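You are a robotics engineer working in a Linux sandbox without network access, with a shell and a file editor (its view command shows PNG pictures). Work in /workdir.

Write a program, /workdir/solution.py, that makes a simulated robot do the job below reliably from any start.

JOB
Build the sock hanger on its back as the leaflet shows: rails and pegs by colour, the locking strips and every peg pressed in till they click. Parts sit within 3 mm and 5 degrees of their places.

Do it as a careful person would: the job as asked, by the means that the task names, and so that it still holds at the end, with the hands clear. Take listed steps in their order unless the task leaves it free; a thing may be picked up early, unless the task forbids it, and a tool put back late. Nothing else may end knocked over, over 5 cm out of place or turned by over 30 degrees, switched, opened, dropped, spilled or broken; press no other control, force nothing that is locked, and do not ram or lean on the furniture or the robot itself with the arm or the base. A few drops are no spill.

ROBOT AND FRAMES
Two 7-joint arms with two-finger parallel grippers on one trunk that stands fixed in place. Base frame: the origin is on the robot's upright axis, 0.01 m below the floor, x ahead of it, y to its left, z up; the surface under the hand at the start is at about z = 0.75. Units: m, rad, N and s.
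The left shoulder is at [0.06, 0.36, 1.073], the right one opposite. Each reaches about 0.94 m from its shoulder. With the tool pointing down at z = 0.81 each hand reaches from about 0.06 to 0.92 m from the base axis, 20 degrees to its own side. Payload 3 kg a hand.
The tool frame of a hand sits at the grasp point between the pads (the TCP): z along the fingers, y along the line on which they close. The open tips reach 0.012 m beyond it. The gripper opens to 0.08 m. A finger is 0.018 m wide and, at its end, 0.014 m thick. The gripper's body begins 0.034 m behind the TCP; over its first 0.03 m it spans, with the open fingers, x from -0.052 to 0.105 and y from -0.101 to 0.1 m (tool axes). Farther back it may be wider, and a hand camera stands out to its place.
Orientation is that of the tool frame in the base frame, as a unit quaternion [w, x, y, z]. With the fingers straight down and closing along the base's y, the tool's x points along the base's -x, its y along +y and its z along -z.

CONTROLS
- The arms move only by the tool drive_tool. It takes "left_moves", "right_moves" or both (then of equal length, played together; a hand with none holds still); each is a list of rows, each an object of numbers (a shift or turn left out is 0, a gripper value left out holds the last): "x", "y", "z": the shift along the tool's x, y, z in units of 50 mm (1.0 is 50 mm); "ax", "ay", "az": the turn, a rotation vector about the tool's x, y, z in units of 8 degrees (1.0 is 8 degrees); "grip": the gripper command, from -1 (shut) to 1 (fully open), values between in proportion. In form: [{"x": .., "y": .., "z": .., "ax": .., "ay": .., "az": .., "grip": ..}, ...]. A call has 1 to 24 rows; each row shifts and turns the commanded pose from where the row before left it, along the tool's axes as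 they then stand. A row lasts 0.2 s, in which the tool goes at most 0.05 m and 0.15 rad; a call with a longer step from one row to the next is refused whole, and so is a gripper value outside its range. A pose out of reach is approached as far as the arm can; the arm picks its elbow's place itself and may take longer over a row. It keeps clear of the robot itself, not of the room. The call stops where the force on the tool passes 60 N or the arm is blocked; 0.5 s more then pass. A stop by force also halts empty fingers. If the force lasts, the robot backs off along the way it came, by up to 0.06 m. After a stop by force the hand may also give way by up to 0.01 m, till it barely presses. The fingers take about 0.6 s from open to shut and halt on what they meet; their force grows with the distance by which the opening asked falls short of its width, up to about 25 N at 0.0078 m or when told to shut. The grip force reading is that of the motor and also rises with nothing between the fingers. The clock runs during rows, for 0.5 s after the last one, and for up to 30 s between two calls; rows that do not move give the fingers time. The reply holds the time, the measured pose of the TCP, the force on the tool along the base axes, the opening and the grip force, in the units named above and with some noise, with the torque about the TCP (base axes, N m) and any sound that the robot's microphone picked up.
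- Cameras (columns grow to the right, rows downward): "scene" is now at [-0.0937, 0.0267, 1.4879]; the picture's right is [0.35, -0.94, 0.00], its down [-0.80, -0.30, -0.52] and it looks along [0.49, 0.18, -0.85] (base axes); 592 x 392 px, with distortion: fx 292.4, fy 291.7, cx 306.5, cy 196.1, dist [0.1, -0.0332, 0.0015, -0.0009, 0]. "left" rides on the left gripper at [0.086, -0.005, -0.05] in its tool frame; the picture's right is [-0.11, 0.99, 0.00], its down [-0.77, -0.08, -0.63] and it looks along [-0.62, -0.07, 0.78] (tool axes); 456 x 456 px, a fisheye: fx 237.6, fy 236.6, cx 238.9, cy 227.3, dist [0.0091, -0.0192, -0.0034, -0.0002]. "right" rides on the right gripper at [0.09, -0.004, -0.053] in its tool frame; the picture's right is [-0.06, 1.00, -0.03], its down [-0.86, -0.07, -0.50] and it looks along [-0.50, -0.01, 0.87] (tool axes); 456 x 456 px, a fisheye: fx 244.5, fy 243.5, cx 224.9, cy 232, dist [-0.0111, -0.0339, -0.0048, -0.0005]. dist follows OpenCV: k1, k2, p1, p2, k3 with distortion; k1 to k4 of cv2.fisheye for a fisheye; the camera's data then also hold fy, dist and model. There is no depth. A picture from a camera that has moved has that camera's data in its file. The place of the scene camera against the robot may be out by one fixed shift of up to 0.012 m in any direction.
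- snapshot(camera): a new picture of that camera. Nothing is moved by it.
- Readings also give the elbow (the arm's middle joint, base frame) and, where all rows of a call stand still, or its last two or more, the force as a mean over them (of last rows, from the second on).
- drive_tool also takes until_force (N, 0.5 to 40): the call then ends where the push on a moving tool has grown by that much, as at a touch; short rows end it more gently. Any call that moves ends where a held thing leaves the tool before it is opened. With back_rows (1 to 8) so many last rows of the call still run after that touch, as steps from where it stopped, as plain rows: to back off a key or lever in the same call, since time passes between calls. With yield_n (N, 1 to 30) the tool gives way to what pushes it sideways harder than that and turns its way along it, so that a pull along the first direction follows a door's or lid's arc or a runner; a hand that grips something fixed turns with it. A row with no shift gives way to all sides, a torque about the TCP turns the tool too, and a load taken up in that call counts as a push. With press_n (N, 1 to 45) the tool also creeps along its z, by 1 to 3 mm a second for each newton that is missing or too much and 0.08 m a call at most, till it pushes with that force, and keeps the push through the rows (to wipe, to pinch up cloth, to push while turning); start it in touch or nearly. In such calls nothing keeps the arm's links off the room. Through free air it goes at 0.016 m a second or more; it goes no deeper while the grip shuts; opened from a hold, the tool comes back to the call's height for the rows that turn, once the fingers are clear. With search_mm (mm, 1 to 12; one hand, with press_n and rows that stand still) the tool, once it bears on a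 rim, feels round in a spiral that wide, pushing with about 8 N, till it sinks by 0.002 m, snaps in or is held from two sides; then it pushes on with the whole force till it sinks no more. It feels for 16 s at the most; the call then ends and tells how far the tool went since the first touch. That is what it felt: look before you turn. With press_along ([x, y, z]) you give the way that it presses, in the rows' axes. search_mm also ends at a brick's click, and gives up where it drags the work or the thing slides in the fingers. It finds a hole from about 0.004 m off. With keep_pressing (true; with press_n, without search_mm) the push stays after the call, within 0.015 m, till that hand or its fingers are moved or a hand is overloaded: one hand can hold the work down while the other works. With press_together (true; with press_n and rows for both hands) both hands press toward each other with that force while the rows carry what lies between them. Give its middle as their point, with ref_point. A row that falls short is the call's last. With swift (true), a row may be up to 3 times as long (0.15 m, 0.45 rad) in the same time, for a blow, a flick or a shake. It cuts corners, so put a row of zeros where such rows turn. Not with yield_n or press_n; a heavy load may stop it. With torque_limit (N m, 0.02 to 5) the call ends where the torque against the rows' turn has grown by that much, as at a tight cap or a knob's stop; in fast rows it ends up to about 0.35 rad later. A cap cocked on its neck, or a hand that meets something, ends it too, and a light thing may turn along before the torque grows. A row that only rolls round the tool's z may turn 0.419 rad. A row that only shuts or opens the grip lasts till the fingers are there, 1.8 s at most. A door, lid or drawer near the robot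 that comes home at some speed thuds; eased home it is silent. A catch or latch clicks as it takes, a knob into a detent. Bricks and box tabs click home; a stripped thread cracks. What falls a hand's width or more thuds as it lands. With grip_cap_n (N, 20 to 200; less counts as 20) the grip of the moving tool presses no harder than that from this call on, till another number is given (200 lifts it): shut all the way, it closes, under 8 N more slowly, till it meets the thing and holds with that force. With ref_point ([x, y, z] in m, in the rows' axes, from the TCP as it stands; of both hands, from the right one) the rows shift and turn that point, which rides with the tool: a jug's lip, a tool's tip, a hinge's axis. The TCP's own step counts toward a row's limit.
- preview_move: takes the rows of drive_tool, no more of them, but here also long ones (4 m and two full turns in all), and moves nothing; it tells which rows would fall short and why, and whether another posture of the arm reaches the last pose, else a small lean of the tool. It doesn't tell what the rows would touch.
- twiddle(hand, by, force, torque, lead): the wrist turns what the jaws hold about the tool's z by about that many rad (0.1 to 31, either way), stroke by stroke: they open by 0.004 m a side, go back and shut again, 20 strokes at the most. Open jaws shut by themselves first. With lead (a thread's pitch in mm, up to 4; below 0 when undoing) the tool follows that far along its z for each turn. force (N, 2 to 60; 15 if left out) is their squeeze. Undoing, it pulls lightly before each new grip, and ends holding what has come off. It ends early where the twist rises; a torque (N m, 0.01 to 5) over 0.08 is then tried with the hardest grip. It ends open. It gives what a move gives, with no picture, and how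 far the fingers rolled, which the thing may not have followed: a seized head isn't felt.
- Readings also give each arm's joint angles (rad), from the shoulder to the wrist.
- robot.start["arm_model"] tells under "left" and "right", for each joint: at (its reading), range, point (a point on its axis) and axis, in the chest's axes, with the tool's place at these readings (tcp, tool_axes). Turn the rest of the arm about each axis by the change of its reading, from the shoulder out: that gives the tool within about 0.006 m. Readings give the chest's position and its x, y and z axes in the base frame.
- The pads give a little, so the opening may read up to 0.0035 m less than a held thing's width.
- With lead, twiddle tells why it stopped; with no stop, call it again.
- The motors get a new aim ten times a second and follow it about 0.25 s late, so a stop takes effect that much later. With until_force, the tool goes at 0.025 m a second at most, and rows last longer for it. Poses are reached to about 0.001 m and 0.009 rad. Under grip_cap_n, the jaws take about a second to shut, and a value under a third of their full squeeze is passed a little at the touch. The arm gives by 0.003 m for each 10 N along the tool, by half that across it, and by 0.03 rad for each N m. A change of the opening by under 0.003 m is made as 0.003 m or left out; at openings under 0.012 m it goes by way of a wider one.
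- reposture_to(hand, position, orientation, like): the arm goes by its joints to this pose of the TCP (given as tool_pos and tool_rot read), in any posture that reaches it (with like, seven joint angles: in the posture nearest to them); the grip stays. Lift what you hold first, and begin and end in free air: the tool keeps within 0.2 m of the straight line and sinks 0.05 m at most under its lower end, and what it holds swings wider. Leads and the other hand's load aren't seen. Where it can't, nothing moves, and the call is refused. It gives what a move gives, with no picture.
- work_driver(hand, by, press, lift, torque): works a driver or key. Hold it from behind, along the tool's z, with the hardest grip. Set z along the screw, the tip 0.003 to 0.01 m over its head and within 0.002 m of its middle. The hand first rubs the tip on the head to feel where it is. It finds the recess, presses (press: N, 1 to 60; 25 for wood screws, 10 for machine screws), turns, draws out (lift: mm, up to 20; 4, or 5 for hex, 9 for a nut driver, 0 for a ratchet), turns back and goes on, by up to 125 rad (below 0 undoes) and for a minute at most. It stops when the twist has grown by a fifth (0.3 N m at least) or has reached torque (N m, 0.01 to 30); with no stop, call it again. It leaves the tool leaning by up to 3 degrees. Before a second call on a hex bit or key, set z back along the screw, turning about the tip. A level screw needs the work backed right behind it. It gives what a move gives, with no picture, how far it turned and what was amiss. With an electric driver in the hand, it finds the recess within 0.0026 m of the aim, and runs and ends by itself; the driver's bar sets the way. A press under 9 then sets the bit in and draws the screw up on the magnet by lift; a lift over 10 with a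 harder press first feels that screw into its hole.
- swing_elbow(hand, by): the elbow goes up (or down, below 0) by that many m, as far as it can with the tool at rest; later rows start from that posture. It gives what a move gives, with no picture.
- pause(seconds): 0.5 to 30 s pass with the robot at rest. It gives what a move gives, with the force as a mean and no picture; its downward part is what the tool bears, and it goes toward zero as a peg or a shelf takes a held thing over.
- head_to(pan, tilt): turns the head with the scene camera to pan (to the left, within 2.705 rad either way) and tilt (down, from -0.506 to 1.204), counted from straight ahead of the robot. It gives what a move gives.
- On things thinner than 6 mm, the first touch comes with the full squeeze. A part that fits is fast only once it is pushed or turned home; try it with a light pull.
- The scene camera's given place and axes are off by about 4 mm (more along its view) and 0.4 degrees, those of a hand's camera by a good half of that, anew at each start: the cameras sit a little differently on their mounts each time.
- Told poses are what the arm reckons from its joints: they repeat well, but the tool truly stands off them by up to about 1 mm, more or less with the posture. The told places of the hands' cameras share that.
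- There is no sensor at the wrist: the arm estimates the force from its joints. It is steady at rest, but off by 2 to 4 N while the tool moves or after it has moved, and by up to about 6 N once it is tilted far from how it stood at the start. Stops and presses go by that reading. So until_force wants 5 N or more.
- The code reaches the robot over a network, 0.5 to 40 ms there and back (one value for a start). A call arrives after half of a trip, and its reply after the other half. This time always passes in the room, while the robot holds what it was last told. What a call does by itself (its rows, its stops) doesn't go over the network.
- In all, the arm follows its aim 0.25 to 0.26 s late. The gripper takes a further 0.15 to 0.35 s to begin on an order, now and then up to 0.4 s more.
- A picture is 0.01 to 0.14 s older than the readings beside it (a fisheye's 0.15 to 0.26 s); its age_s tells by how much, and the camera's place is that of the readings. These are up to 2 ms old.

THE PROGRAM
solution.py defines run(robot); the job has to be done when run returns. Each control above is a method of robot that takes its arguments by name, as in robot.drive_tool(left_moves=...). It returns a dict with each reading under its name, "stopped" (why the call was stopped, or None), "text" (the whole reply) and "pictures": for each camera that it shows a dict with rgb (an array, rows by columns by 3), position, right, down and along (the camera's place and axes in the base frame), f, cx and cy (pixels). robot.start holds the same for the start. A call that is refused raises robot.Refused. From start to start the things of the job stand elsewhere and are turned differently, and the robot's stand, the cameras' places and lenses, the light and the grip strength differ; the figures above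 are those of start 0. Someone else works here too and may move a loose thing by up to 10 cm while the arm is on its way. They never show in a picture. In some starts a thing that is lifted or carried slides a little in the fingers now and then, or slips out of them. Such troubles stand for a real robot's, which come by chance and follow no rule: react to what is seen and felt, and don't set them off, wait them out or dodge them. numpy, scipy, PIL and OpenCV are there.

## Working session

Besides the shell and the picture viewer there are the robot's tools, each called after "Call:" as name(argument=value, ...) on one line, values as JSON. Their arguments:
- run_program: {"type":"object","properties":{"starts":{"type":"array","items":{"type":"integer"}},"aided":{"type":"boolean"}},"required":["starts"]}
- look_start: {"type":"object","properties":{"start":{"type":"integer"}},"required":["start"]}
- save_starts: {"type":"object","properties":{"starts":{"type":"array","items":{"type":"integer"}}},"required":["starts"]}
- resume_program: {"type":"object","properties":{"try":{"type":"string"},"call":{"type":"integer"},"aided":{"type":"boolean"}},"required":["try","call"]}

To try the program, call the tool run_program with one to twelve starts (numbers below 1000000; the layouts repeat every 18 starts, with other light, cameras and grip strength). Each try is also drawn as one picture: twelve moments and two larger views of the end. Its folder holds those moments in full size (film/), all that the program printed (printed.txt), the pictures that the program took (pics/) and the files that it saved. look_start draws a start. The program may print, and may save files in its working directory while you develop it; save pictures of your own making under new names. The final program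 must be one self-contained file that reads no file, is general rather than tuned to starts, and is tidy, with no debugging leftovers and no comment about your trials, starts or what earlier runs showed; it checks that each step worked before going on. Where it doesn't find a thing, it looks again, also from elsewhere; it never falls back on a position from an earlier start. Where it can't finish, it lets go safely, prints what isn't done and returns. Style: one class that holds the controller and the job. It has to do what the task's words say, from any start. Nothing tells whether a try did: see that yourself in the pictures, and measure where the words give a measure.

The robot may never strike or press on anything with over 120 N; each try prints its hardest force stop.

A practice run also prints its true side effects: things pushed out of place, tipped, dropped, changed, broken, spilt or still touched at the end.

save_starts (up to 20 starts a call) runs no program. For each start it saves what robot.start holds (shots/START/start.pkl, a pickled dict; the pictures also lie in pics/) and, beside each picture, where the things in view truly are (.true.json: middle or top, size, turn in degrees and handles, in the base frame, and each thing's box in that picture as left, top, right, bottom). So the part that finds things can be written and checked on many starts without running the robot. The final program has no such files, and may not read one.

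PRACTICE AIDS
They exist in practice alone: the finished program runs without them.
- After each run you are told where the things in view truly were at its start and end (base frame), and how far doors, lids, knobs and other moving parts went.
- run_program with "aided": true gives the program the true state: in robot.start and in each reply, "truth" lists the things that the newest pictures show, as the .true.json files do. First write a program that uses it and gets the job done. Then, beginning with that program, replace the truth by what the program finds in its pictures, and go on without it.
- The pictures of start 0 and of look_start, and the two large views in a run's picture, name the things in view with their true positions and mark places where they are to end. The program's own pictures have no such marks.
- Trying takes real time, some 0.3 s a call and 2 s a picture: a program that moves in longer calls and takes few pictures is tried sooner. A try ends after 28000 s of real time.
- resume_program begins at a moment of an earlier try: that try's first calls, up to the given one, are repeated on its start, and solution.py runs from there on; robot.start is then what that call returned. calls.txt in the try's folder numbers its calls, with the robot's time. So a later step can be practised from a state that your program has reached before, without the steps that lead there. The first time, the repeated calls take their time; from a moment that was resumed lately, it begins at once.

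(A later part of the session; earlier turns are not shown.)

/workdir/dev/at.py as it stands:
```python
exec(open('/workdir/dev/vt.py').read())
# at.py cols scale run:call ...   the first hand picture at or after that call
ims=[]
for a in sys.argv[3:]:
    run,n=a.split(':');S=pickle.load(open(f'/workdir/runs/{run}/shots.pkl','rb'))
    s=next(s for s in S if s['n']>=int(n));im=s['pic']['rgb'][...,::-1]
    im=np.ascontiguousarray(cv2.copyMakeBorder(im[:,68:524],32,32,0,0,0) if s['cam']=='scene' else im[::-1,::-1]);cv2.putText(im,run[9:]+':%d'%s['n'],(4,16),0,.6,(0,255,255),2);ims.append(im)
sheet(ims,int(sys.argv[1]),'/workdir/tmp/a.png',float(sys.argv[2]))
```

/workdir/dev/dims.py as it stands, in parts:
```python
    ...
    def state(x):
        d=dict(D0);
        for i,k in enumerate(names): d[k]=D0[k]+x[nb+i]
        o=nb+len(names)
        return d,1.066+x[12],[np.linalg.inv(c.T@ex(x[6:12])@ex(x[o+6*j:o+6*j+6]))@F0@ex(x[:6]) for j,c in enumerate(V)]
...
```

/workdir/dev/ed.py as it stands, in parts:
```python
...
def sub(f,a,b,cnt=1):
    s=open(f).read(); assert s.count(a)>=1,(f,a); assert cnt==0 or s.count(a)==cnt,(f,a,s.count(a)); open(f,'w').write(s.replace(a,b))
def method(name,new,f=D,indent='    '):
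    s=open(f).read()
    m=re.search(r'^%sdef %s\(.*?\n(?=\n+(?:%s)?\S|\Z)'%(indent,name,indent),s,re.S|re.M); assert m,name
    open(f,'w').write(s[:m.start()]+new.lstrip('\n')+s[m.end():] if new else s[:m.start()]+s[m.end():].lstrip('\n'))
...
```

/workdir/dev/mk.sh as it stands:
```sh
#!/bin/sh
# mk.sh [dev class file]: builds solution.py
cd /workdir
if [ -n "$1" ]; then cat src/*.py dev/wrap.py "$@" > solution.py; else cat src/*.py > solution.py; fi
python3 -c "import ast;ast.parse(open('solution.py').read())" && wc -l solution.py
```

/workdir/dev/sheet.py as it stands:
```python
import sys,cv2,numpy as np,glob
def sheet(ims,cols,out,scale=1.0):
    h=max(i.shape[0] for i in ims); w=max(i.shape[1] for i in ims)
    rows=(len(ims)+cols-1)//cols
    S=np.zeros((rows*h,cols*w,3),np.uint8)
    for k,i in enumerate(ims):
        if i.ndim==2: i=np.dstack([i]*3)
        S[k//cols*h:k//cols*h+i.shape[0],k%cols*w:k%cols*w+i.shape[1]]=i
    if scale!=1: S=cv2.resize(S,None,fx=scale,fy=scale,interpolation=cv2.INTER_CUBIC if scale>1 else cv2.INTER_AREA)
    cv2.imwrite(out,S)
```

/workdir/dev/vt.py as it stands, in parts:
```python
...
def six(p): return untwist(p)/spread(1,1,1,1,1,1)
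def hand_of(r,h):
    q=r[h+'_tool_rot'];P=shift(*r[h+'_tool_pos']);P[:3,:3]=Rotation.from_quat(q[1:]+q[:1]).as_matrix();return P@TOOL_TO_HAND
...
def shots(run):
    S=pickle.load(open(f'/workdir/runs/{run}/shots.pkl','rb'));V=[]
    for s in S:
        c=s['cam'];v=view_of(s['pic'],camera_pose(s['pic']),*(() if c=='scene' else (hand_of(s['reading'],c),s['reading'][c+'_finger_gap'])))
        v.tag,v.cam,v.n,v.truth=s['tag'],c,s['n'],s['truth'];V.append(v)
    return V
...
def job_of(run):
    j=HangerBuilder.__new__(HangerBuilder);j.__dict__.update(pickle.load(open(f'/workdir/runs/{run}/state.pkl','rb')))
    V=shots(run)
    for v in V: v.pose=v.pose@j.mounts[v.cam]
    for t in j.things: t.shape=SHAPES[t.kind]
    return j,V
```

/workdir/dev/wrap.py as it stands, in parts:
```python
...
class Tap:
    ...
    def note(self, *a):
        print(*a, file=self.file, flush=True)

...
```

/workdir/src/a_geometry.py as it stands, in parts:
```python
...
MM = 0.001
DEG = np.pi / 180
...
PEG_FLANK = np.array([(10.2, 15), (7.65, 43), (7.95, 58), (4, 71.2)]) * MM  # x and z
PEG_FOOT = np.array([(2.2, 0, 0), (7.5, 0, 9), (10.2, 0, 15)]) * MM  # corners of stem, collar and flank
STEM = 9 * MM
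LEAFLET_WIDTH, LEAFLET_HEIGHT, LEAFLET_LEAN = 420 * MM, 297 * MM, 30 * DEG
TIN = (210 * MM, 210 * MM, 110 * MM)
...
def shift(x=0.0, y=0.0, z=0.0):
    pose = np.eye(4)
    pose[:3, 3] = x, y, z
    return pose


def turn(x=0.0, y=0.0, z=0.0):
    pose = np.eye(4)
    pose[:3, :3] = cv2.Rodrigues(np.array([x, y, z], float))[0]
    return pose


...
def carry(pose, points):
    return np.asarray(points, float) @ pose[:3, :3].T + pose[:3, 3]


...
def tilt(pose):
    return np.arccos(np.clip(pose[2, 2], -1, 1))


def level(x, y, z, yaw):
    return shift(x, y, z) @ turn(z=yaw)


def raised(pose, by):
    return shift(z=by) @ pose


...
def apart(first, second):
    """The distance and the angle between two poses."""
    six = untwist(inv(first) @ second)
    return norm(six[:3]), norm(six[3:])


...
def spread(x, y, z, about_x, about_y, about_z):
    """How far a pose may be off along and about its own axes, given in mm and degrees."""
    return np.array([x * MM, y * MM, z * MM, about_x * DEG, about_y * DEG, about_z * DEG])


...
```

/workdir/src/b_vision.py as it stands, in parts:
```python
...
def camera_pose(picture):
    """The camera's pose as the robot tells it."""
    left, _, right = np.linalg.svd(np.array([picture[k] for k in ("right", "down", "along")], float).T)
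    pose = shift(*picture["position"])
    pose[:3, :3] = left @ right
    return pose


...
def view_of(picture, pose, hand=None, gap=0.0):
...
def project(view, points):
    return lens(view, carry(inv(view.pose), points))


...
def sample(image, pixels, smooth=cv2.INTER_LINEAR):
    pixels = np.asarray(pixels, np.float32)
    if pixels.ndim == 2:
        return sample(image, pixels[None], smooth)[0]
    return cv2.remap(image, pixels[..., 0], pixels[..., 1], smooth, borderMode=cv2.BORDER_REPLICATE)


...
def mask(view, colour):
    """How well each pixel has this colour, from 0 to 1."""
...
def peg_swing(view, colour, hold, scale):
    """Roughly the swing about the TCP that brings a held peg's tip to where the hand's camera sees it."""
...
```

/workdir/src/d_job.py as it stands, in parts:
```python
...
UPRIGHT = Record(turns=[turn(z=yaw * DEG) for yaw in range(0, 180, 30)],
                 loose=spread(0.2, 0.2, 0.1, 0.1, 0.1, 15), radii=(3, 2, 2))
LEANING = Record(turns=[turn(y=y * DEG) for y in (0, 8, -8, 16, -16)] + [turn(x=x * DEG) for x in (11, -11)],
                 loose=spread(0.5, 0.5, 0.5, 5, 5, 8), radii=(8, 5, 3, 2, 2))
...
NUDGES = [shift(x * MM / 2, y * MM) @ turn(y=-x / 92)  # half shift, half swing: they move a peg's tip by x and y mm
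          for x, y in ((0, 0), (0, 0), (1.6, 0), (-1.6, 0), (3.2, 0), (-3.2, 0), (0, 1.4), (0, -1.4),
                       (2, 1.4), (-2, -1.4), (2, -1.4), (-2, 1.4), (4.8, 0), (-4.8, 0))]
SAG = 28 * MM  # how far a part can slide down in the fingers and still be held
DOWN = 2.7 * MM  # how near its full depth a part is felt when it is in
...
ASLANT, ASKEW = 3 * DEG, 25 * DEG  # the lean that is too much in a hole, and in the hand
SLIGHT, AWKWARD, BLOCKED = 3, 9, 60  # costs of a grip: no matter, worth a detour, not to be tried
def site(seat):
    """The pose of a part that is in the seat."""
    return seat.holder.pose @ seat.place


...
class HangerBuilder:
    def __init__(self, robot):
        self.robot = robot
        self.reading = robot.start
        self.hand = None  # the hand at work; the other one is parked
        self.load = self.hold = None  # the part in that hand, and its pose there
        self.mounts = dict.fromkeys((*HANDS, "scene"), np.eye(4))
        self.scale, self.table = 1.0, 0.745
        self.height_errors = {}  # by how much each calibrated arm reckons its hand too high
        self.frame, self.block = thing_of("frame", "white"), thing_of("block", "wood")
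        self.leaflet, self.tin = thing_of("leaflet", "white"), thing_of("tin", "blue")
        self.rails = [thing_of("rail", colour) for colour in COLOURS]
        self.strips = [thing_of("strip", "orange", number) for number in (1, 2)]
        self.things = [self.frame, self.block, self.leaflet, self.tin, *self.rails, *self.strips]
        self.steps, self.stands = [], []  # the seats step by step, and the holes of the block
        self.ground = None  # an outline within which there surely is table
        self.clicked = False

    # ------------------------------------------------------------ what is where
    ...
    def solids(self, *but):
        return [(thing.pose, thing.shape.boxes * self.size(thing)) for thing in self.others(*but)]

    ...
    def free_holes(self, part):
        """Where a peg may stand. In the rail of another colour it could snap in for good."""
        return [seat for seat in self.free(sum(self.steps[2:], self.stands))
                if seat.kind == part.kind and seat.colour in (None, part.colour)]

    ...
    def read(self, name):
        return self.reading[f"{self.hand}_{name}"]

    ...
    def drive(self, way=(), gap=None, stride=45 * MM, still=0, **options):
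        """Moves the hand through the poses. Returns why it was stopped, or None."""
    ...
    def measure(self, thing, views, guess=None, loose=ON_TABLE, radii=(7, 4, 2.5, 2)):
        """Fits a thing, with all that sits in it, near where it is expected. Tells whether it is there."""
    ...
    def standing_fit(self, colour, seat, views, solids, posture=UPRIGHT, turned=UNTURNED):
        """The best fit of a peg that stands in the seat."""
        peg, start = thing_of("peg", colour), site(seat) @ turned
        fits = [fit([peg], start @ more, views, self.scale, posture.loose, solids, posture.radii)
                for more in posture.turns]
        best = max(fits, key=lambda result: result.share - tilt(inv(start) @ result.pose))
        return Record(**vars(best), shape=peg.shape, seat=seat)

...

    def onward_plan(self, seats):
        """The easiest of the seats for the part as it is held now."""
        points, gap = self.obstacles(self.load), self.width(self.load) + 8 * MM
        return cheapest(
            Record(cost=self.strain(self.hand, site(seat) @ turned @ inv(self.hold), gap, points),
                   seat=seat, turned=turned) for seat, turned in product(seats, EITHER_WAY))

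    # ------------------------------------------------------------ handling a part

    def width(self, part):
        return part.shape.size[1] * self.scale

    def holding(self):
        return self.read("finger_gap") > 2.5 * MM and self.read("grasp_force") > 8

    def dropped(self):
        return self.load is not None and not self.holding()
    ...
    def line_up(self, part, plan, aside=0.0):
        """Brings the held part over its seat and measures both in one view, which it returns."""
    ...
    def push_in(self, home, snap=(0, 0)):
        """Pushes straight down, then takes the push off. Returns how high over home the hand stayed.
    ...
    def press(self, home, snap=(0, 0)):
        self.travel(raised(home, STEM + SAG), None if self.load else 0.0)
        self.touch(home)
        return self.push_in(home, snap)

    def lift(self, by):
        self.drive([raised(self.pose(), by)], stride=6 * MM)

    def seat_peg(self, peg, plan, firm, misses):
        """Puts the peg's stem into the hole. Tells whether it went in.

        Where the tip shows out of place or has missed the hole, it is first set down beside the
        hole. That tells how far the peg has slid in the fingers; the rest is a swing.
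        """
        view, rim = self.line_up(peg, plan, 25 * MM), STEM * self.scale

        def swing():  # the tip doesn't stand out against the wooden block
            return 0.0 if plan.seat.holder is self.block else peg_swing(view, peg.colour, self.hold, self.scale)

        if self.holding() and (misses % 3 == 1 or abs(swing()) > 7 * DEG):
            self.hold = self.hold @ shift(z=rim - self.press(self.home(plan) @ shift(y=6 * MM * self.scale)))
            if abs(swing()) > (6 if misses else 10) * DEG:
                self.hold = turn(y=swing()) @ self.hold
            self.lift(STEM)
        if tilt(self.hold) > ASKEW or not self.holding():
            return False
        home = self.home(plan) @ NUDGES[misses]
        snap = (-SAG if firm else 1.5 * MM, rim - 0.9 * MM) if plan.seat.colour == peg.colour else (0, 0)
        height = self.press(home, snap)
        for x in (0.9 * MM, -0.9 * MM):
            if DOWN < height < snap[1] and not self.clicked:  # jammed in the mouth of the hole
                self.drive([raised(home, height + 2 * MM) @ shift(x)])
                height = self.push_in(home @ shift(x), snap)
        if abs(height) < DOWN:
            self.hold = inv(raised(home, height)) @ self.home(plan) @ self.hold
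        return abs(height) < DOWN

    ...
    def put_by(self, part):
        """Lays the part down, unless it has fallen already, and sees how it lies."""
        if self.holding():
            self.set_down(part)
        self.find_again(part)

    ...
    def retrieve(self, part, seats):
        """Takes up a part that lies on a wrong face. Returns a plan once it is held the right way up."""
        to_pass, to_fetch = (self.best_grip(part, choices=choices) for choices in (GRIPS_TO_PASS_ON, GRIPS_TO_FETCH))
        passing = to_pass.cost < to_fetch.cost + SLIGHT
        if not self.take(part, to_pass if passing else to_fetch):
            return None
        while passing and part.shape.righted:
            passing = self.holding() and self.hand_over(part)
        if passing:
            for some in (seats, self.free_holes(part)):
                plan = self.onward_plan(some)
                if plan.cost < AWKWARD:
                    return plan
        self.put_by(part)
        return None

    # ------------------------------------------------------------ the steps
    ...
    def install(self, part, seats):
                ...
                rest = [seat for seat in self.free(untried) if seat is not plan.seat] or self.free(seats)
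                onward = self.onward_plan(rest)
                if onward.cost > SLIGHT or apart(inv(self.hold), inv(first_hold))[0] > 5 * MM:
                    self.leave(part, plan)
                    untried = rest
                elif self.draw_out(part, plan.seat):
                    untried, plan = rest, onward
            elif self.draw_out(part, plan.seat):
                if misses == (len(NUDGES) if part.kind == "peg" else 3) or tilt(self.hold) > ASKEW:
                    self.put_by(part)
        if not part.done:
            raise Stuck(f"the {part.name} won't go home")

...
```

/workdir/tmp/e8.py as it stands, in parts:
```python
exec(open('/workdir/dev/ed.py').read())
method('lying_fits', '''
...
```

```bash
cd /workdir && cat > tmp/ds.py <<'E'
exec(open('/workdir/dev/vt.py').read())
import re,os,random
random.seed(1)
out=[]
for d in sorted(glob.glob('/workdir/runs/0[345]*_start*')):
    run=os.path.basename(d)
    if run<'036' or run[:3] in('049','050','051','052','054') or not os.path.exists(d+'/shots.pkl') or not os.path.exists(d+'/state.pkl'): continue
    L=open(d+'/trace.txt').read().split('\n')
    try:
        st=pickle.load(open(d+'/state.pkl','rb'));S=pickle.load(open(d+'/shots.pkl','rb'))
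    except Exception as e: print(run,e);continue
    for i,l in enumerate(L):
        m=re.match(r'(\d+) snapshot (\w+) #(\d+) line (\w+) peg',l)
        if not m: continue
        f=re.match(r'\s*fit \w+ peg 1 v 1 at \[(.*?)\] (\S+) d \[(.*?)\]',L[i+1])
        t=re.match(r'\s*true-believed \[(.*?)\] tilt (\S+) / (\S+)',L[i-1])
        if not(f and t): continue
        err=np.array(t[1].split(),float);tl=float(t[2])
        if tl<3 and abs(err[2])<3 and random.random()>.2: continue
        s=S[int(m[3])];c=m[2];he=st.get('height_errors',{}).get(c,0)
        pose=level(*np.array(f[1].split(),float)/1000,float(f[2])*DEG)
        out.append(dict(run=run,n=int(m[1]),pic=s['pic'],cam=raised(camera_pose(s['pic'])@st['mounts'][c],-he),hand=raised(hand_of(s['reading'],c),-he),gap=s['reading'][c+'_finger_gap'],pose=pose,colour=m[4],scale=st['scale'],err=err,tilt=tl))
pickle.dump(out,open('/workdir/tmp/held.pkl','wb'))
print(len(out),sum(o['tilt']>=3 for o in out),sum(o['tilt']>=6 for o in out),sum(abs(o['err'][2])>3 for o in out))
E
time python3 tmp/ds.py
```

```text
246 80 22 62
real	0m15.017s
user	0m1.641s
sys	0m2.111s
```

```bash
cd /workdir && cat > tmp/ds2.py <<'E'
exec(open('/workdir/dev/vt.py').read())
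D=pickle.load(open('/workdir/tmp/held.pkl','rb'))
seen=set();ims=[]
for o in sorted(D,key=lambda o:-o['tilt']):
    key=(o['run'],o['colour'],round(o['tilt']/3))
    if key in seen: continue
    seen.add(key)
    if not(o['tilt']>=6 or (len(ims)<24 and o['tilt']==0)): continue
    v=view_of(o['pic'],o['cam'],o['hand'],o['gap'])
    im=cv2.resize(np.clip(v.rgb[...,::-1],0,255).astype(np.uint8),None,fx=2,fy=2,interpolation=cv2.INTER_CUBIC)
    P=np.array([(s*x,y,z) for x,z in PEG_FLANK for s in(1,-1) for y in(.006,-.006)]+[(0,0,0)])*o['scale']
    for p in project(v,carry(o['pose'],P)): cv2.circle(im,tuple(np.int32(p*2+1)),2,(0,0,255),-1)
    c=np.int32(project(v,carry(o['pose'],[(0,0,.04)]))[0]*2)
    im=np.ascontiguousarray(im[c[1]-190:c[1]+190,c[0]-70:c[0]+70][::-1,::-1])
    cv2.putText(im,'t%d x%.0f z%.0f'%(o['tilt'],(inv(o['hand'])@o['pose'])[0,0]*o['err'][0],o['err'][2]),(2,14),0,.5,(0,255,255),1);ims.append(im)
ims=ims[:24];ims+=[ims[0]*0]*(-len(ims)%12)
cv2.imwrite('/workdir/tmp/a.png',np.vstack([np.hstack(ims[i:i+12]) for i in range(0,len(ims),12)]))
E
python3 tmp/ds2.py
```

```text
Traceback (most recent call last):
  File "/workdir/tmp/ds2.py", line 17, in <module>
    cv2.imwrite('/workdir/tmp/a.png',np.vstack([np.hstack(ims[i:i+12]) for i in range(0,len(ims),12)]))
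                                                ~~~~~~~~~^^^^^^^^^^^^^
ValueError: all the input array dimensions except for the concatenation axis must match exactly, but along dimension 0, the array at index 0 has size 380 and the array at index 4 has size 347
```

View /workdir/tmp/a.png

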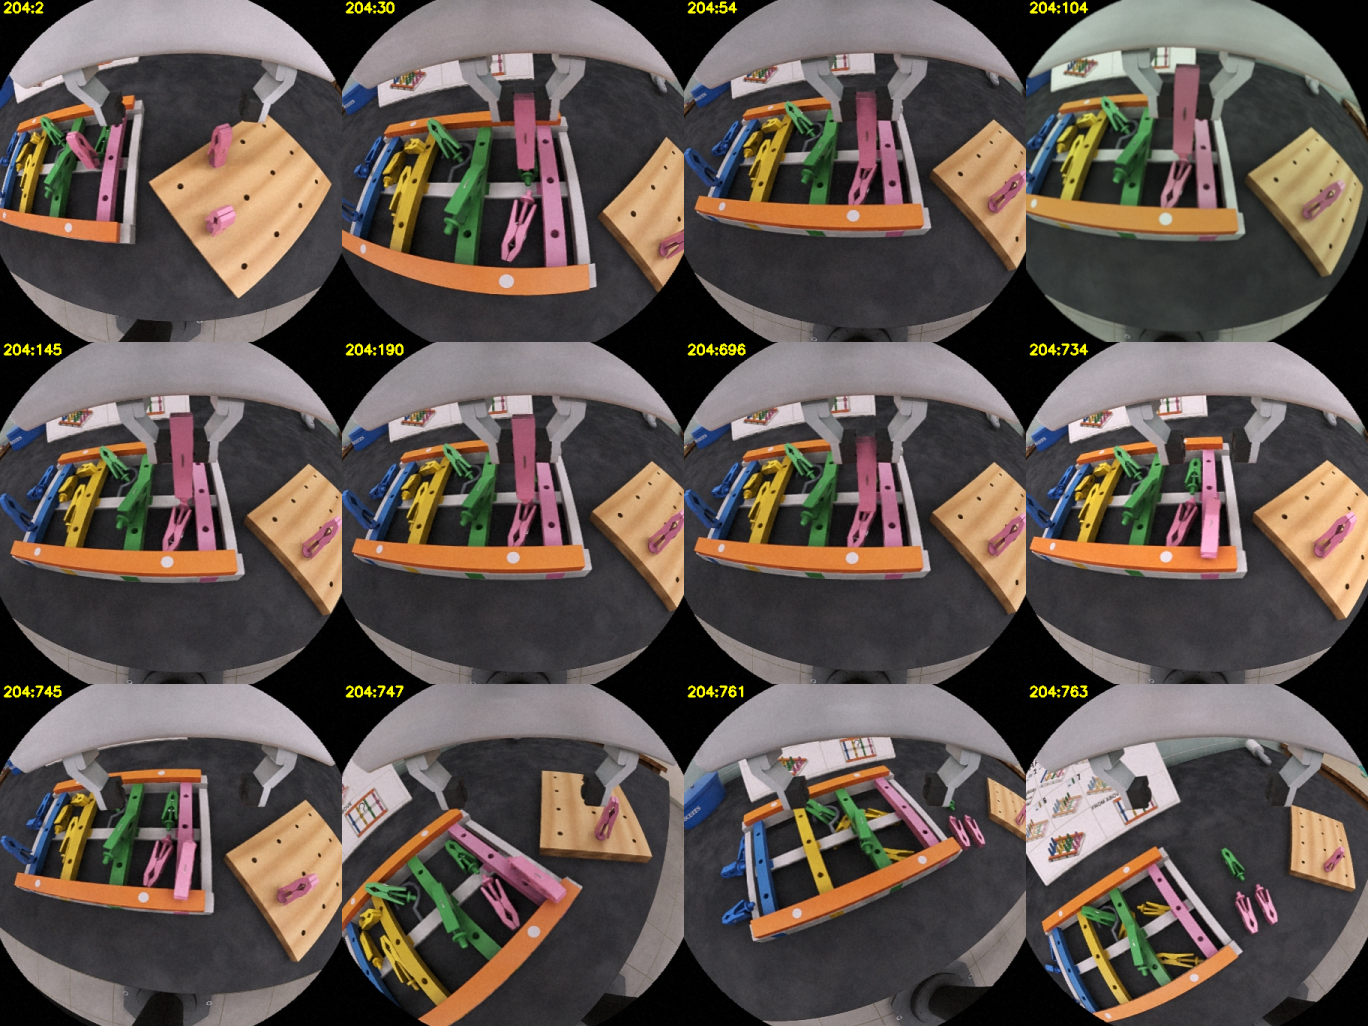

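```bash
cd /workdir && sed -i 's/im=np.ascontiguousarray(im\[c\[1\]-190/im=np.ascontiguousarray(cv2.copyMakeBorder(im,0,200,0,0,0)[c[1]-190/' tmp/ds2.py && python3 tmp/ds2.py
```

```text
(no output)
```

View /workdir/tmp/a.png

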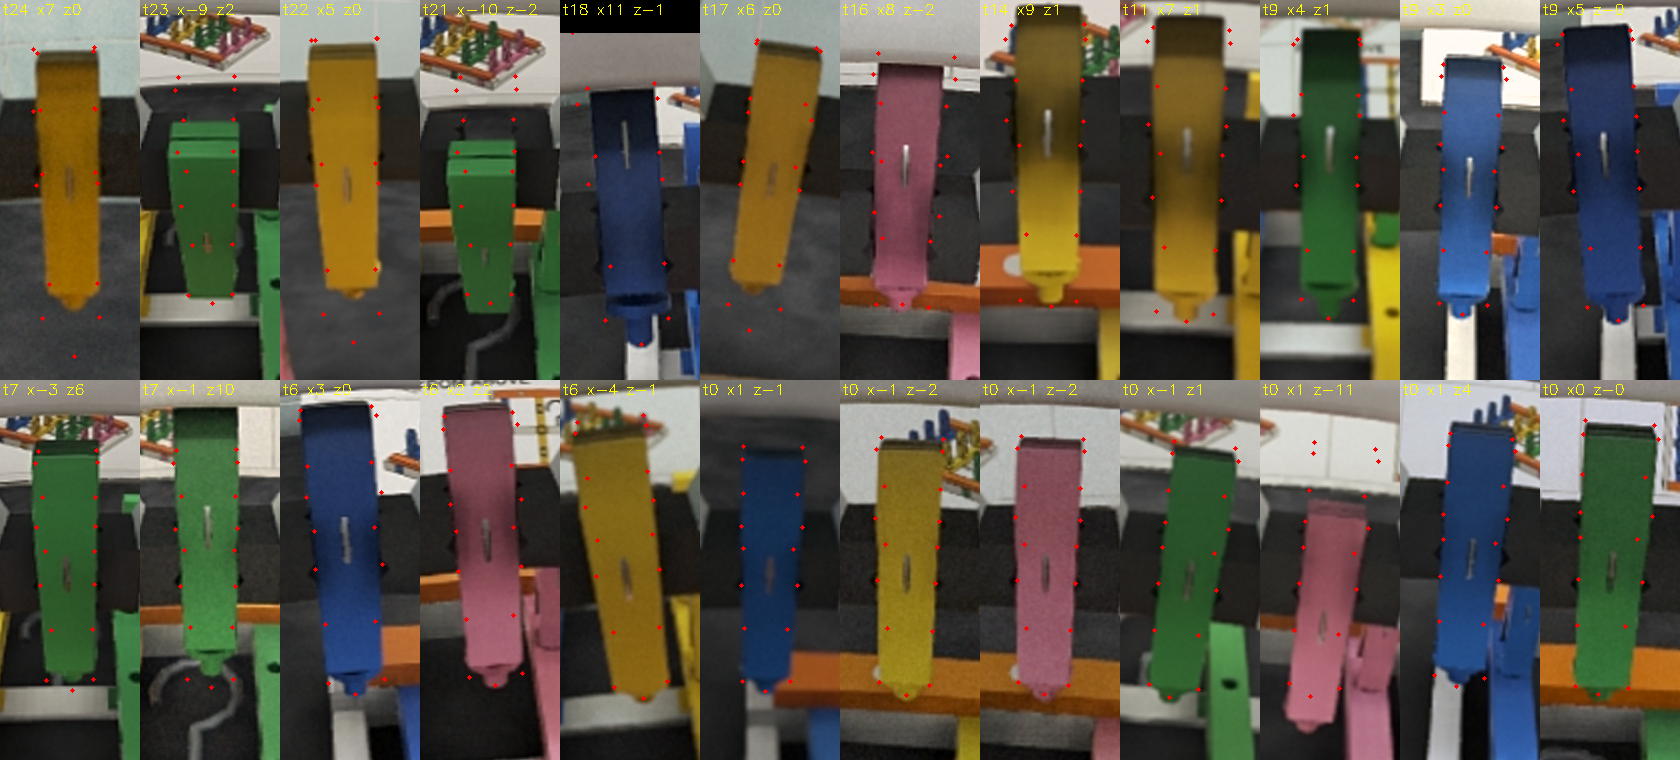

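```bash
cd /workdir && cat > tmp/ds3.py <<'E'
exec(open('/workdir/dev/vt.py').read())
D=pickle.load(open('/workdir/tmp/held.pkl','rb'))
def spring_z(view,colour,pose,scale):
    near=np.sign(carry(inv(pose),view.pose[:3,3])[0])
    zs=np.arange(15,85,.5)*MM;ys=np.arange(-3,3.1,.5)*MM
    P=np.array([(near*8*MM*scale,y,z) for z in zs for y in ys])
    px=project(view,carry(pose,P)).reshape(len(zs),len(ys),2)
    rgb=sample(view.rgb,px);m=sample(mask(view,colour),px)
    c,l,r=rgb[:,4:-4],rgb[:,:-8],rgb[:,8:]
    ridge=np.minimum(norm(c-l,axis=2),norm(c-r,axis=2))*np.minimum(m[:,:-8],m[:,8:])
    sc=gaussian_filter1d(np.minimum(ridge.max(1),40),5)
    return zs[sc.argmax()]/scale/MM,sc.max(),np.median(sc)
R=[]
for o in D:
    v=view_of(o['pic'],o['cam'],o['hand'],o['gap'])
    z,s,m=spring_z(v,o['colour'],o['pose'],o['scale'])
    sx=np.sign((inv(o['hand'])@o['pose'])[0,0])
    R.append((o['tilt'],sx*o['err'][0],o['err'][2],z,s,m))
R=np.array(R)
ok=(R[:,0]<2)&(abs(R[:,2])<3)
print(ok.sum(),np.percentile(R[ok,3],[0,2,10,50,90,98,100]),np.percentile(R[:,4],[0,2,10,50]),np.percentile(R[:,5],[50,90,100]))
print(np.round(R[R[:,0]>=5],1).tolist())
E
python3 tmp/ds3.py
```

```text
129 [42.2  43.28 43.98 45.35 46.67 47.73 48.24] [ 3.82 22.67 30.03 37.27] [3.06 5.33 7.84]
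[[5.0, -4.9, 0.7, 43.0, 37.8, 1.6], [5.0, -1.6, 4.2, 46.6, 33.9, 5.3], [9.0, 4.0, 1.0, 50.9, 38.8, 2.1], [17.0, 5.9, 0.2, 45.9, 3.8, 0.8], [5.0, -1.5, 4.8, 48.0, 36.8, 2.2], [21.0, -9.6, -2.4, 27.2, 24.6, 1.8], [23.0, -9.4, 1.7, 32.0, 32.5, 2.0], [7.0, -3.5, 5.7, 46.4, 30.2, 2.3], [15.0, 8.3, -2.0, 56.6, 32.4, 7.8], [16.0, 8.6, -2.3, 56.0, 32.9, 7.6], [16.0, 8.3, -1.4, 57.6, 33.4, 6.1], [22.0, 4.9, 0.5, 43.0, 15.9, 0.8], [5.0, -0.2, -4.5, 40.0, 37.8, 2.0], [24.0, 7.2, 0.4, 43.3, 12.0, 1.9], [6.0, 3.5, 0.3, 48.9, 38.9, 3.6], [5.0, 2.8, 1.3, 48.9, 38.9, 3.5], [6.0, 4.3, 0.7, 50.8, 37.3, 3.7], [6.0, 2.4, 1.5, 48.0, 32.4, 4.3], [11.0, 7.2, 1.2, 54.7, 29.3, 1.8], [5.0, 2.6, 3.7, 54.0, 23.5, 3.9], [5.0, -2.4, -0.1, 43.0, 35.9, 5.3], [9.0, 3.4, 0.3, 50.1, 38.4, 3.8], [5.0, -1.0, 6.3, 54.9, 33.9, 5.6], [5.0, -1.4, 7.3, 55.4, 34.5, 5.3], [7.0, -0.9, 9.7, 59.1, 36.1, 6.8], [6.0, -3.6, -0.9, 42.5, 34.4, 3.3], [9.0, 4.8, -0.1, 50.9, 37.5, 3.4], [17.0, 10.5, 15.8, 66.8, 37.2, 6.2], [18.0, 11.0, -1.2, 49.5, 37.0, 5.4], [18.0, 10.7, -1.8, 49.5, 36.5, 6.5], [14.0, 9.5, 1.0, 55.9, 38.3, 3.0]]
```

```bash
cd /workdir && cp -r src tmp/src_v12 && cat >> src/b_vision.py <<'E'


def peg_lean(view, colour, hold, scale):
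    """The turn about its tip that brings a held peg's spring to where the hand's camera sees it.

    The spring is a thin grey streak on the flank. Unless it plainly shows out of place, the turn is 0.
    """
    pose, spring = view.hand @ hold, PEG_SPRING * (-np.sign(hold[0, 0]), 1, 1) * scale
    along, across = np.arange(-30, 40, 0.5) * MM, np.linspace(-3, 3, 13) * MM
    flank = spring + [(0, y, z) for z, y in product(along, across)]
    pixels = project(view, carry(pose, flank)).reshape(len(along), len(across), 2)
    rgb, member = sample(view.rgb, pixels), sample(mask(view, colour), pixels)
    streak = np.minimum(*(norm(rgb[:, 4:9] - rgb[:, i:i + 5], axis=2) * member[:, i:i + 5] for i in (0, 8)))
    score = gaussian_filter1d(np.minimum(streak.max(1), 40), 5)
    if score.max() < 15 or abs(along[score.argmax()]) < 3.3 * MM:
        return 0.0
    return min(np.arange(-30, 30, 0.5) * DEG, key=lambda lean: norm(
        project(view, carry(pose @ turn(y=lean), [spring])) - pixels[score.argmax(), 6]))
E
python3 - <<'E'
exec(open('/workdir/dev/ed.py').read())
sub(A,'''STEM = 9 * MM
''','''PEG_SPRING = np.array([8, 0, 45.3]) * MM
STEM = 9 * MM
''')
E
cat > tmp/ds4.py <<'E'
exec(open('/workdir/dev/vt.py').read())
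D=pickle.load(open('/workdir/tmp/held.pkl','rb'))
n=0
for o in D:
    v=view_of(o['pic'],o['cam'],o['hand'],o['gap']);hold=inv(o['hand'])@o['pose']
    a=peg_lean(v,o['colour'],hold,o['scale']);s=peg_swing(v,o['colour'],hold,o['scale'])
    if a or abs(s)>7*DEG:
        hold=hold@shift(z=(o['err'][2]+35*(1-np.cos(o['tilt']*DEG)))*MM)
        s2=peg_swing(v,o['colour'],hold,o['scale'])
        if abs(s2)>10*DEG: hold=turn(y=s2)@hold
        b=peg_lean(v,o['colour'],hold,o['scale'])
        if b or o['tilt']>=5: print(o['run'],o['n'],'true t',o['tilt'],'x',o['err'][0],'z',o['err'][2],'| lean %.0f -> %.0f swing %.0f -> %.0f -> %.0f'%(a/DEG,b/DEG,s/DEG,s2/DEG,peg_swing(v,o['colour'],hold@turn(y=b),o['scale'])/DEG))
        else: n+=1
    elif o['tilt']>=5: print(o['run'],o['n'],'true t',o['tilt'],'not noticed')
print(n,'felt only')
E
python3 tmp/ds4.py
```

```text
036_start155 537 true t 5.0 not noticed
041_start164 519 true t 5.0 not noticed
041_start168 274 true t 9.0 x -4.0 z 1.0 | lean -17 -> -12 swing -2 -> 0 -> 1
043_start167 196 true t 17.0 x 5.9 z 0.2 | lean 0 -> 0 swing -20 -> -18 -> 0
046_start169 770 true t 5.0 not noticed
046_start169 951 true t 21.0 x 9.6 z -2.4 | lean 19 -> 19 swing 2 -> 2 -> -1
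046_start169 974 true t 23.0 x 9.4 z 1.7 | lean 15 -> 20 swing -5 -> 0 -> -5
046_start169 1032 true t 7.0 not noticed
046_start169 1212 true t 1.0 x -8.5 z 14.7 | lean -30 -> -16 swing -30 -> -16 -> 1
046_start169 1231 true t 15.0 x -8.3 z -2.0 | lean -16 -> -17 swing -0 -> -2 -> -0
046_start169 1282 true t 16.0 x -8.6 z -2.3 | lean -16 -> -17 swing 0 -> -0 -> 0
046_start169 1301 true t 16.0 x -8.3 z -1.4 | lean -18 -> -18 swing -1 -> -1 -> -0
047_start176 506 true t 22.0 x -4.9 z 0.5 | lean 0 -> 6 swing -21 -> -18 -> -0
047_start176 524 true t 5.0 x 0.2 z -4.5 | lean 7 -> 0 swing 1 -> -3 -> -3
047_start177 434 true t 24.0 x 7.2 z 0.4 | lean 0 -> 0 swing -25 -> -21 -> 1
048_start180 203 true t 6.0 x -3.5 z 0.3 | lean -6 -> 0 swing -2 -> -1 -> -1
048_start180 212 true t 5.0 x -2.8 z 1.3 | lean -7 -> 0 swing -3 -> -1 -> -1
048_start180 221 true t 6.0 x -4.3 z 0.7 | lean -12 -> -10 swing -4 -> -4 -> -3
048_start180 615 true t 6.0 not noticed
053_start203 331 true t 11.0 x 7.2 z 1.2 | lean 20 -> 15 swing -4 -> -2 -> -1
053_start205 586 true t 5.0 x -2.6 z 3.7 | lean 29 -> -7 swing -6 -> -2 -> -1
053_start207 504 true t 5.0 not noticed
055_start211 251 true t 9.0 x 3.4 z 0.3 | lean 8 -> 7 swing -1 -> -0 -> 0
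055_start211 408 true t 5.0 x -1.0 z 6.3 | lean 22 -> 0 swing -7 -> 1 -> 1
055_start211 418 true t 5.0 x -1.4 z 7.3 | lean 22 -> 0 swing -5 -> 4 -> 4
055_start211 438 true t 7.0 x -0.9 z 9.7 | lean 30 -> 0 swing -7 -> 5 -> 5
055_start212 335 true t 6.0 not noticed
055_start214 220 true t 9.0 x 4.8 z -0.1 | lean 12 -> 11 swing -2 -> -2 -> -1
055_start214 242 true t 17.0 x 10.5 z 15.8 | lean 30 -> 17 swing -26 -> -6 -> -4
055_start214 280 true t 18.0 x 11.0 z -1.2 | lean 15 -> 12 swing -4 -> -3 -> -2
055_start214 312 true t 18.0 x 10.7 z -1.8 | lean 15 -> 15 swing -4 -> -4 -> -3
055_start216 339 true t 14.0 x 9.5 z 1.0 | lean 21 -> 16 swing -3 -> -1 -> -0
42 felt only
```

```bash
cd /workdir && python3 - <<'E'
exec(open('/workdir/dev/ed.py').read())
method('seat_peg','''    def has_turned(self, peg, plan, view, misses):
        """Corrects the hold on a peg that has moved in the fingers. Tells whether it has turned there.

        Where the peg shows out of place or has missed the hole, it is set down beside the hole.
        That tells how far it has slid; the rest is a swing of its tip or a lean of its top.
        """
        def swing():  # the tip doesn't stand out against the wooden block
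            return 0.0 if plan.seat.holder is self.block else peg_swing(view, peg.colour, self.hold, self.scale)

        def lean():
            return peg_lean(view, peg.colour, self.hold, self.scale)

        before, beside = self.hold, self.home(plan) @ shift(y=6 * MM * self.scale)
        if misses % 3 == 1 or abs(swing()) > 7 * DEG or lean():
            self.hold = self.hold @ shift(z=STEM * self.scale - self.press(beside))
            if abs(swing()) > (6 if misses else 10) * DEG:
                self.hold = turn(y=swing()) @ self.hold
            self.hold = self.hold @ turn(y=lean())
            self.lift(STEM)
        return apart(self.hold, before)[1] > ASLANT

    def seat_peg(self, peg, plan, firm, misses):
        """Puts the peg's stem into the hole. Tells whether it went in."""
        view, rim = self.line_up(peg, plan, 25 * MM), STEM * self.scale
        if not self.holding() or self.has_turned(peg, plan, view, misses) or not self.holding():
            return False
        home = self.home(plan) @ NUDGES[misses]
        snap = (-SAG if firm else 1.5 * MM, rim - 0.9 * MM) if plan.seat.colour == peg.colour else (0, 0)
        height = self.press(home, snap)
        for x in (0.9 * MM, -0.9 * MM):
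            if DOWN < height < snap[1] and not self.clicked:  # jammed in the mouth of the hole
                self.drive([raised(home, height + 2 * MM) @ shift(x)])
                height = self.push_in(home @ shift(x), snap)
        if abs(height) < DOWN:
            self.hold = inv(raised(home, height)) @ self.home(plan) @ self.hold
        return abs(height) < DOWN
''')
sub(D,'''    # ------------------------------------------------------------ handling a part
''','''    def plan_as_held(self, seats):
        """One of the seats, or else any hole, that the hand has room at with its load held as it is. May be None."""
        plans = (self.onward_plan(some) for some in (seats, self.free_holes(self.load)))
        return next((plan for plan in plans if plan.cost < AWKWARD and tilt(self.hold) < ASKEW), None)

    # ------------------------------------------------------------ handling a part
''')
sub(D,'''        if passing:
            for some in (seats, self.free_holes(part)):
                plan = self.onward_plan(some)
                if plan.cost < AWKWARD:
                    return plan
        self.put_by(part)
        return None
''','''        plan = self.plan_as_held(seats) if passing else None
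        if plan is None:
            self.put_by(part)
        return plan
''')
sub(D,'''            self.clicked = False
            inside = self.holding()''','''            self.clicked, hold = False, self.hold
            inside = self.holding()''')
sub(D,'''                if misses == (len(NUDGES) if part.kind == "peg" else 3) or tilt(self.hold) > ASKEW:
''','''                if apart(self.hold, hold)[1] > ASLANT:
                    plan, misses = self.plan_as_held([plan.seat]), 0
                if plan is None or misses == (len(NUDGES) if part.kind == "peg" else 3):
''')
E
sed -n '/def install/,/def next_part/p' src/d_job.py; cat dev/x_fault.py; cat dev/mkf.sh
```

```text
    def install(self, part, seats):
        """Puts a part into one of the seats. Where a peg doesn't click in its own rail, the next seat is tried."""
        untried, firm = list(seats), False
        for _ in range(30):
            if part.done:
                return
            if not self.load:
                misses = int(part.kind == "peg" and not part.seat)  # a peg that has lain is felt for, as after a miss
                plan, first_hold = self.pick_up(part, self.free(untried, part)), self.hold
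                if plan is None:
                    continue
            firm |= untried == [plan.seat]
            self.clicked, hold = False, self.hold
            inside = self.holding() and (self.seat_peg(part, plan, firm, misses) if part.kind == "peg"
                                         else self.seat_bar(part, plan))
            misses = 0 if inside else misses + 1
            if self.clicked or (inside and part.kind != "peg"):
                self.leave(part, plan)
                part.done = self.lies_flush(part) if part.kind == "rail" else self.clicked or self.press_home(part)
                if not part.done:
                    self.find_again(part)
            elif not self.holding():
                self.find_again(part)
            elif inside and plan.seat in seats and plan.seat.holder is self.block:
                self.leave(part, plan)
                return
            elif inside:
                rest = [seat for seat in self.free(untried) if seat is not plan.seat] or self.free(seats)
                onward = self.onward_plan(rest)
                if onward.cost > SLIGHT or apart(inv(self.hold), inv(first_hold))[0] > 5 * MM:
                    self.leave(part, plan)
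                    untried = rest
                elif self.draw_out(part, plan.seat):
                    untried, plan = rest, onward
            elif self.draw_out(part, plan.seat):
                if apart(self.hold, hold)[1] > ASLANT:
                    plan, misses = self.plan_as_held([plan.seat]), 0
                if plan is None or misses == (len(NUDGES) if part.kind == "peg" else 3):
                    self.put_by(part)
        if not part.done:
            raise Stuck(f"the {part.name} won't go home")

    def next_part(self, step):


_Logged = Dev


class Dev(_Logged):
    """Lets go of parts on the way, to try the recovery."""
    KINDS, CHANCE, MOST = @KINDS@, @CHANCE@, @MOST@
    STEPS = @STEPS@
    def build(self):
        self.rng = np.random.default_rng(int(np.asarray(self.reading['pictures']['scene']['rgb']).sum()) + @SEED@)
        self.fuse, self.drops = None, 0
        super().build()
    def find_seats(self, views):
        super().find_seats(views)
        self.steps = self.steps[:self.STEPS]
    def install(self, part, seats):
        self.fuse = None
        if seats[0].colour == part.colour and part.kind in self.KINDS and self.rng.random() < self.CHANCE and self.drops < self.MOST:
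            self.fuse = self.rng.uniform(0.0, 1.25)
        super().install(part, seats)
    def find_again(self, part, *a):
        self.lost = getattr(self, 'lost', []) + [part.name]
        if self.lost.count(part.name) > 11: raise Stuck('too many looks')
        super().find_again(part, *a)
    def drive(self, way=(), gap=None, *a, **k):
        if self.load and self.fuse is not None and len(way) > 3:
            n = min(len(way), 1 + int(self.fuse * (len(way) - 2)))
            self.fuse, self.drops = None, self.drops + 1
            way = list(way[:n])
            if self.load.kind != 'peg' and self.rng.random() < 0.4:
                way[-1] = raised(way[-1], 0.05) @ turn(x=self.rng.choice([-1, 1]) * 50 * DEG)
                way.insert(-1, raised(way[-2] if n > 1 else self.pose(), 0.05))
            super().drive(way, gap, *a, **k)
            super().drive(gap=self.width(self.load) + 4 * MM)
            super().drive(gap=0.0)
            self.log.append('<DROP@%d>' % TAP.n); TAP.note('<DROP>')
            return 'the held thing left the tool'
        return super().drive(way, gap, *a, **k)
#!/bin/sh
# mkf.sh kinds chance most steps seed
cd /workdir
sed "s/@KINDS@/'$1'/; s/@CHANCE@/$2/; s/@MOST@/$3/; s/@STEPS@/$4/; s/@SEED@/${5:-0}/" dev/x_fault.py > tmp/x_fault.py
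sh dev/mk.sh dev/x_log.py tmp/x_fault.py
```

```bash
cd /workdir && cat > tmp/h3.py <<'E'
exec(open('/workdir/dev/vt.py').read())
j,V=job_of('055_start214')
part=next(t for t in j.things if t.name=='blue peg 12')
idx=[i for i,v in enumerate(V) if v.tag.startswith('lost')][::4]
T=Record(turns=[turn(y=y*DEG) for y in range(-36,37,12)]+[turn(x=x*DEG) for x in (12,-12,24,-24)],loose=spread(1.5,1.5,1.5,6,6,12),radii=(8,5,3,2,2))
for first in idx:
    vs=V[first:first+3]
    for v in vs: v.pose=raised(v.pose,-j.height_errors['left'])
    j.measure(j.frame,vs)
    hole=min(j.free_holes(part),key=lambda h:norm(site(h)[:2,3]-(.412,.262)))
    for P in (LEANING,T):
        t0=time.time()
        r=max([j.standing_fit('blue',hole,vs,j.solids(part),P,t) for t in UPRIGHT.turns],key=merit)
        print(first,vs[0].n,'%.1fs'%(time.time()-t0),'%.2f %.2f t%.0f'%(r.share,r.support,tilt(r.pose)/DEG),six(inv(site(hole))@r.pose)[:3])
E
python3 tmp/h3.py; R=055_start214; python3 dev/at.py 3 0.9 $R:340 $R:342 $R:344
```

```text
62 340 2.8s 0.21 0.04 t8 [-0.07 -0.97  0.08]
62 340 4.0s 0.18 0.05 t8 [ 4.97 -1.31 -1.57]
66 347 2.9s 0.26 0.03 t11 [-0.19 -1.69  0.26]
66 347 3.9s 0.30 0.08 t16 [ 0.79 -1.94 -1.31]
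70 355 2.7s 0.18 0.01 t5 [ 0.01 -1.2   0.03]
70 355 3.8s 0.18 0.05 t5 [ 5.03  0.75 -4.59]
74 362 0.7s 0.26 0.10 t21 [-0.07  0.02 -0.02]
74 362 1.1s 0.47 0.39 t27 [1.57 0.84 1.82]
78 370 2.7s 0.20 0.01 t1 [-0.1  -2.13  0.04]
78 370 3.9s 0.21 0.02 t1 [ 0.51 -2.5  -0.56]
82 377 2.8s 0.19 0.03 t1 [-0.39  0.18  0.14]
82 377 3.7s 0.16 0.07 t6 [ 4.97  1.53 -4.94]
86 385 0.5s 1.00 0.72 t19 [-0.03 -0.07 -0.04]
86 385 0.8s 0.64 0.61 t4 [-2.07  0.1  -1.48]
```

View /workdir/tmp/a.png

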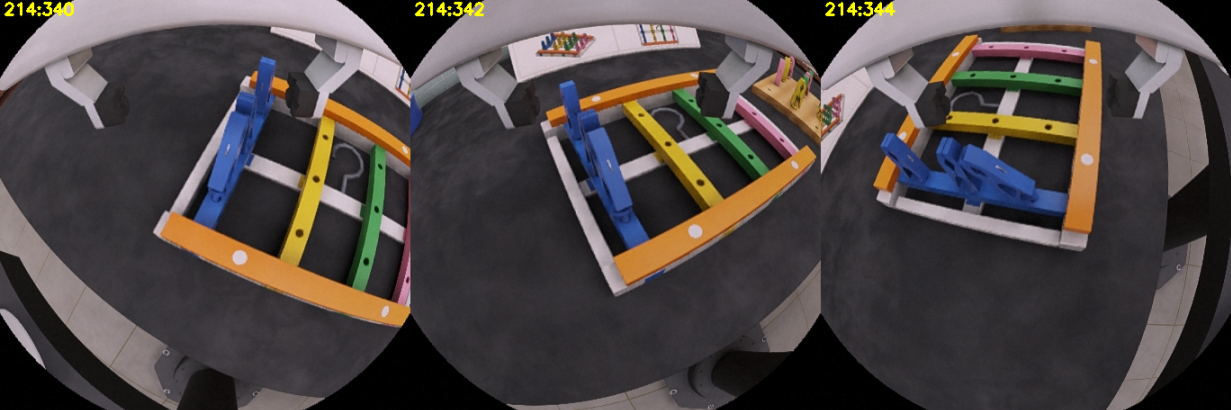

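```bash
cd /workdir && cat >> dev/x_log.py <<'E'


_peg_lean = peg_lean
def peg_lean(*a):
    r = _peg_lean(*a); TAP.note('   lean %.1f' % (r / DEG))
    if r: TAP.log.append('L%.0f' % (r / DEG))
    return r
E
cat > dev/x_lean.py <<'E'


_Logged = Dev


class Dev(_Logged):
    """Grips some pegs askew without telling the program."""
    rng = None
    def close_on(self, part, grasp, gap):
        self.rng = self.rng or np.random.default_rng(int(self.scale * 1e6))
        if part.kind == 'peg' and part.base is self.block and self.rng.random() < 0.45:
            a = self.rng.choice([-1, 1]) * self.rng.uniform(6, 14)
            new = part.pose @ turn(y=a * DEG)
            grasp, part.pose = new @ inv(part.pose) @ grasp, new
            self.log.append('<LEAN%.0f>' % a)
        return super().close_on(part, grasp, gap)
E
sh dev/mk.sh dev/x_log.py dev/x_lean.py
```

```text
1987 solution.py
```

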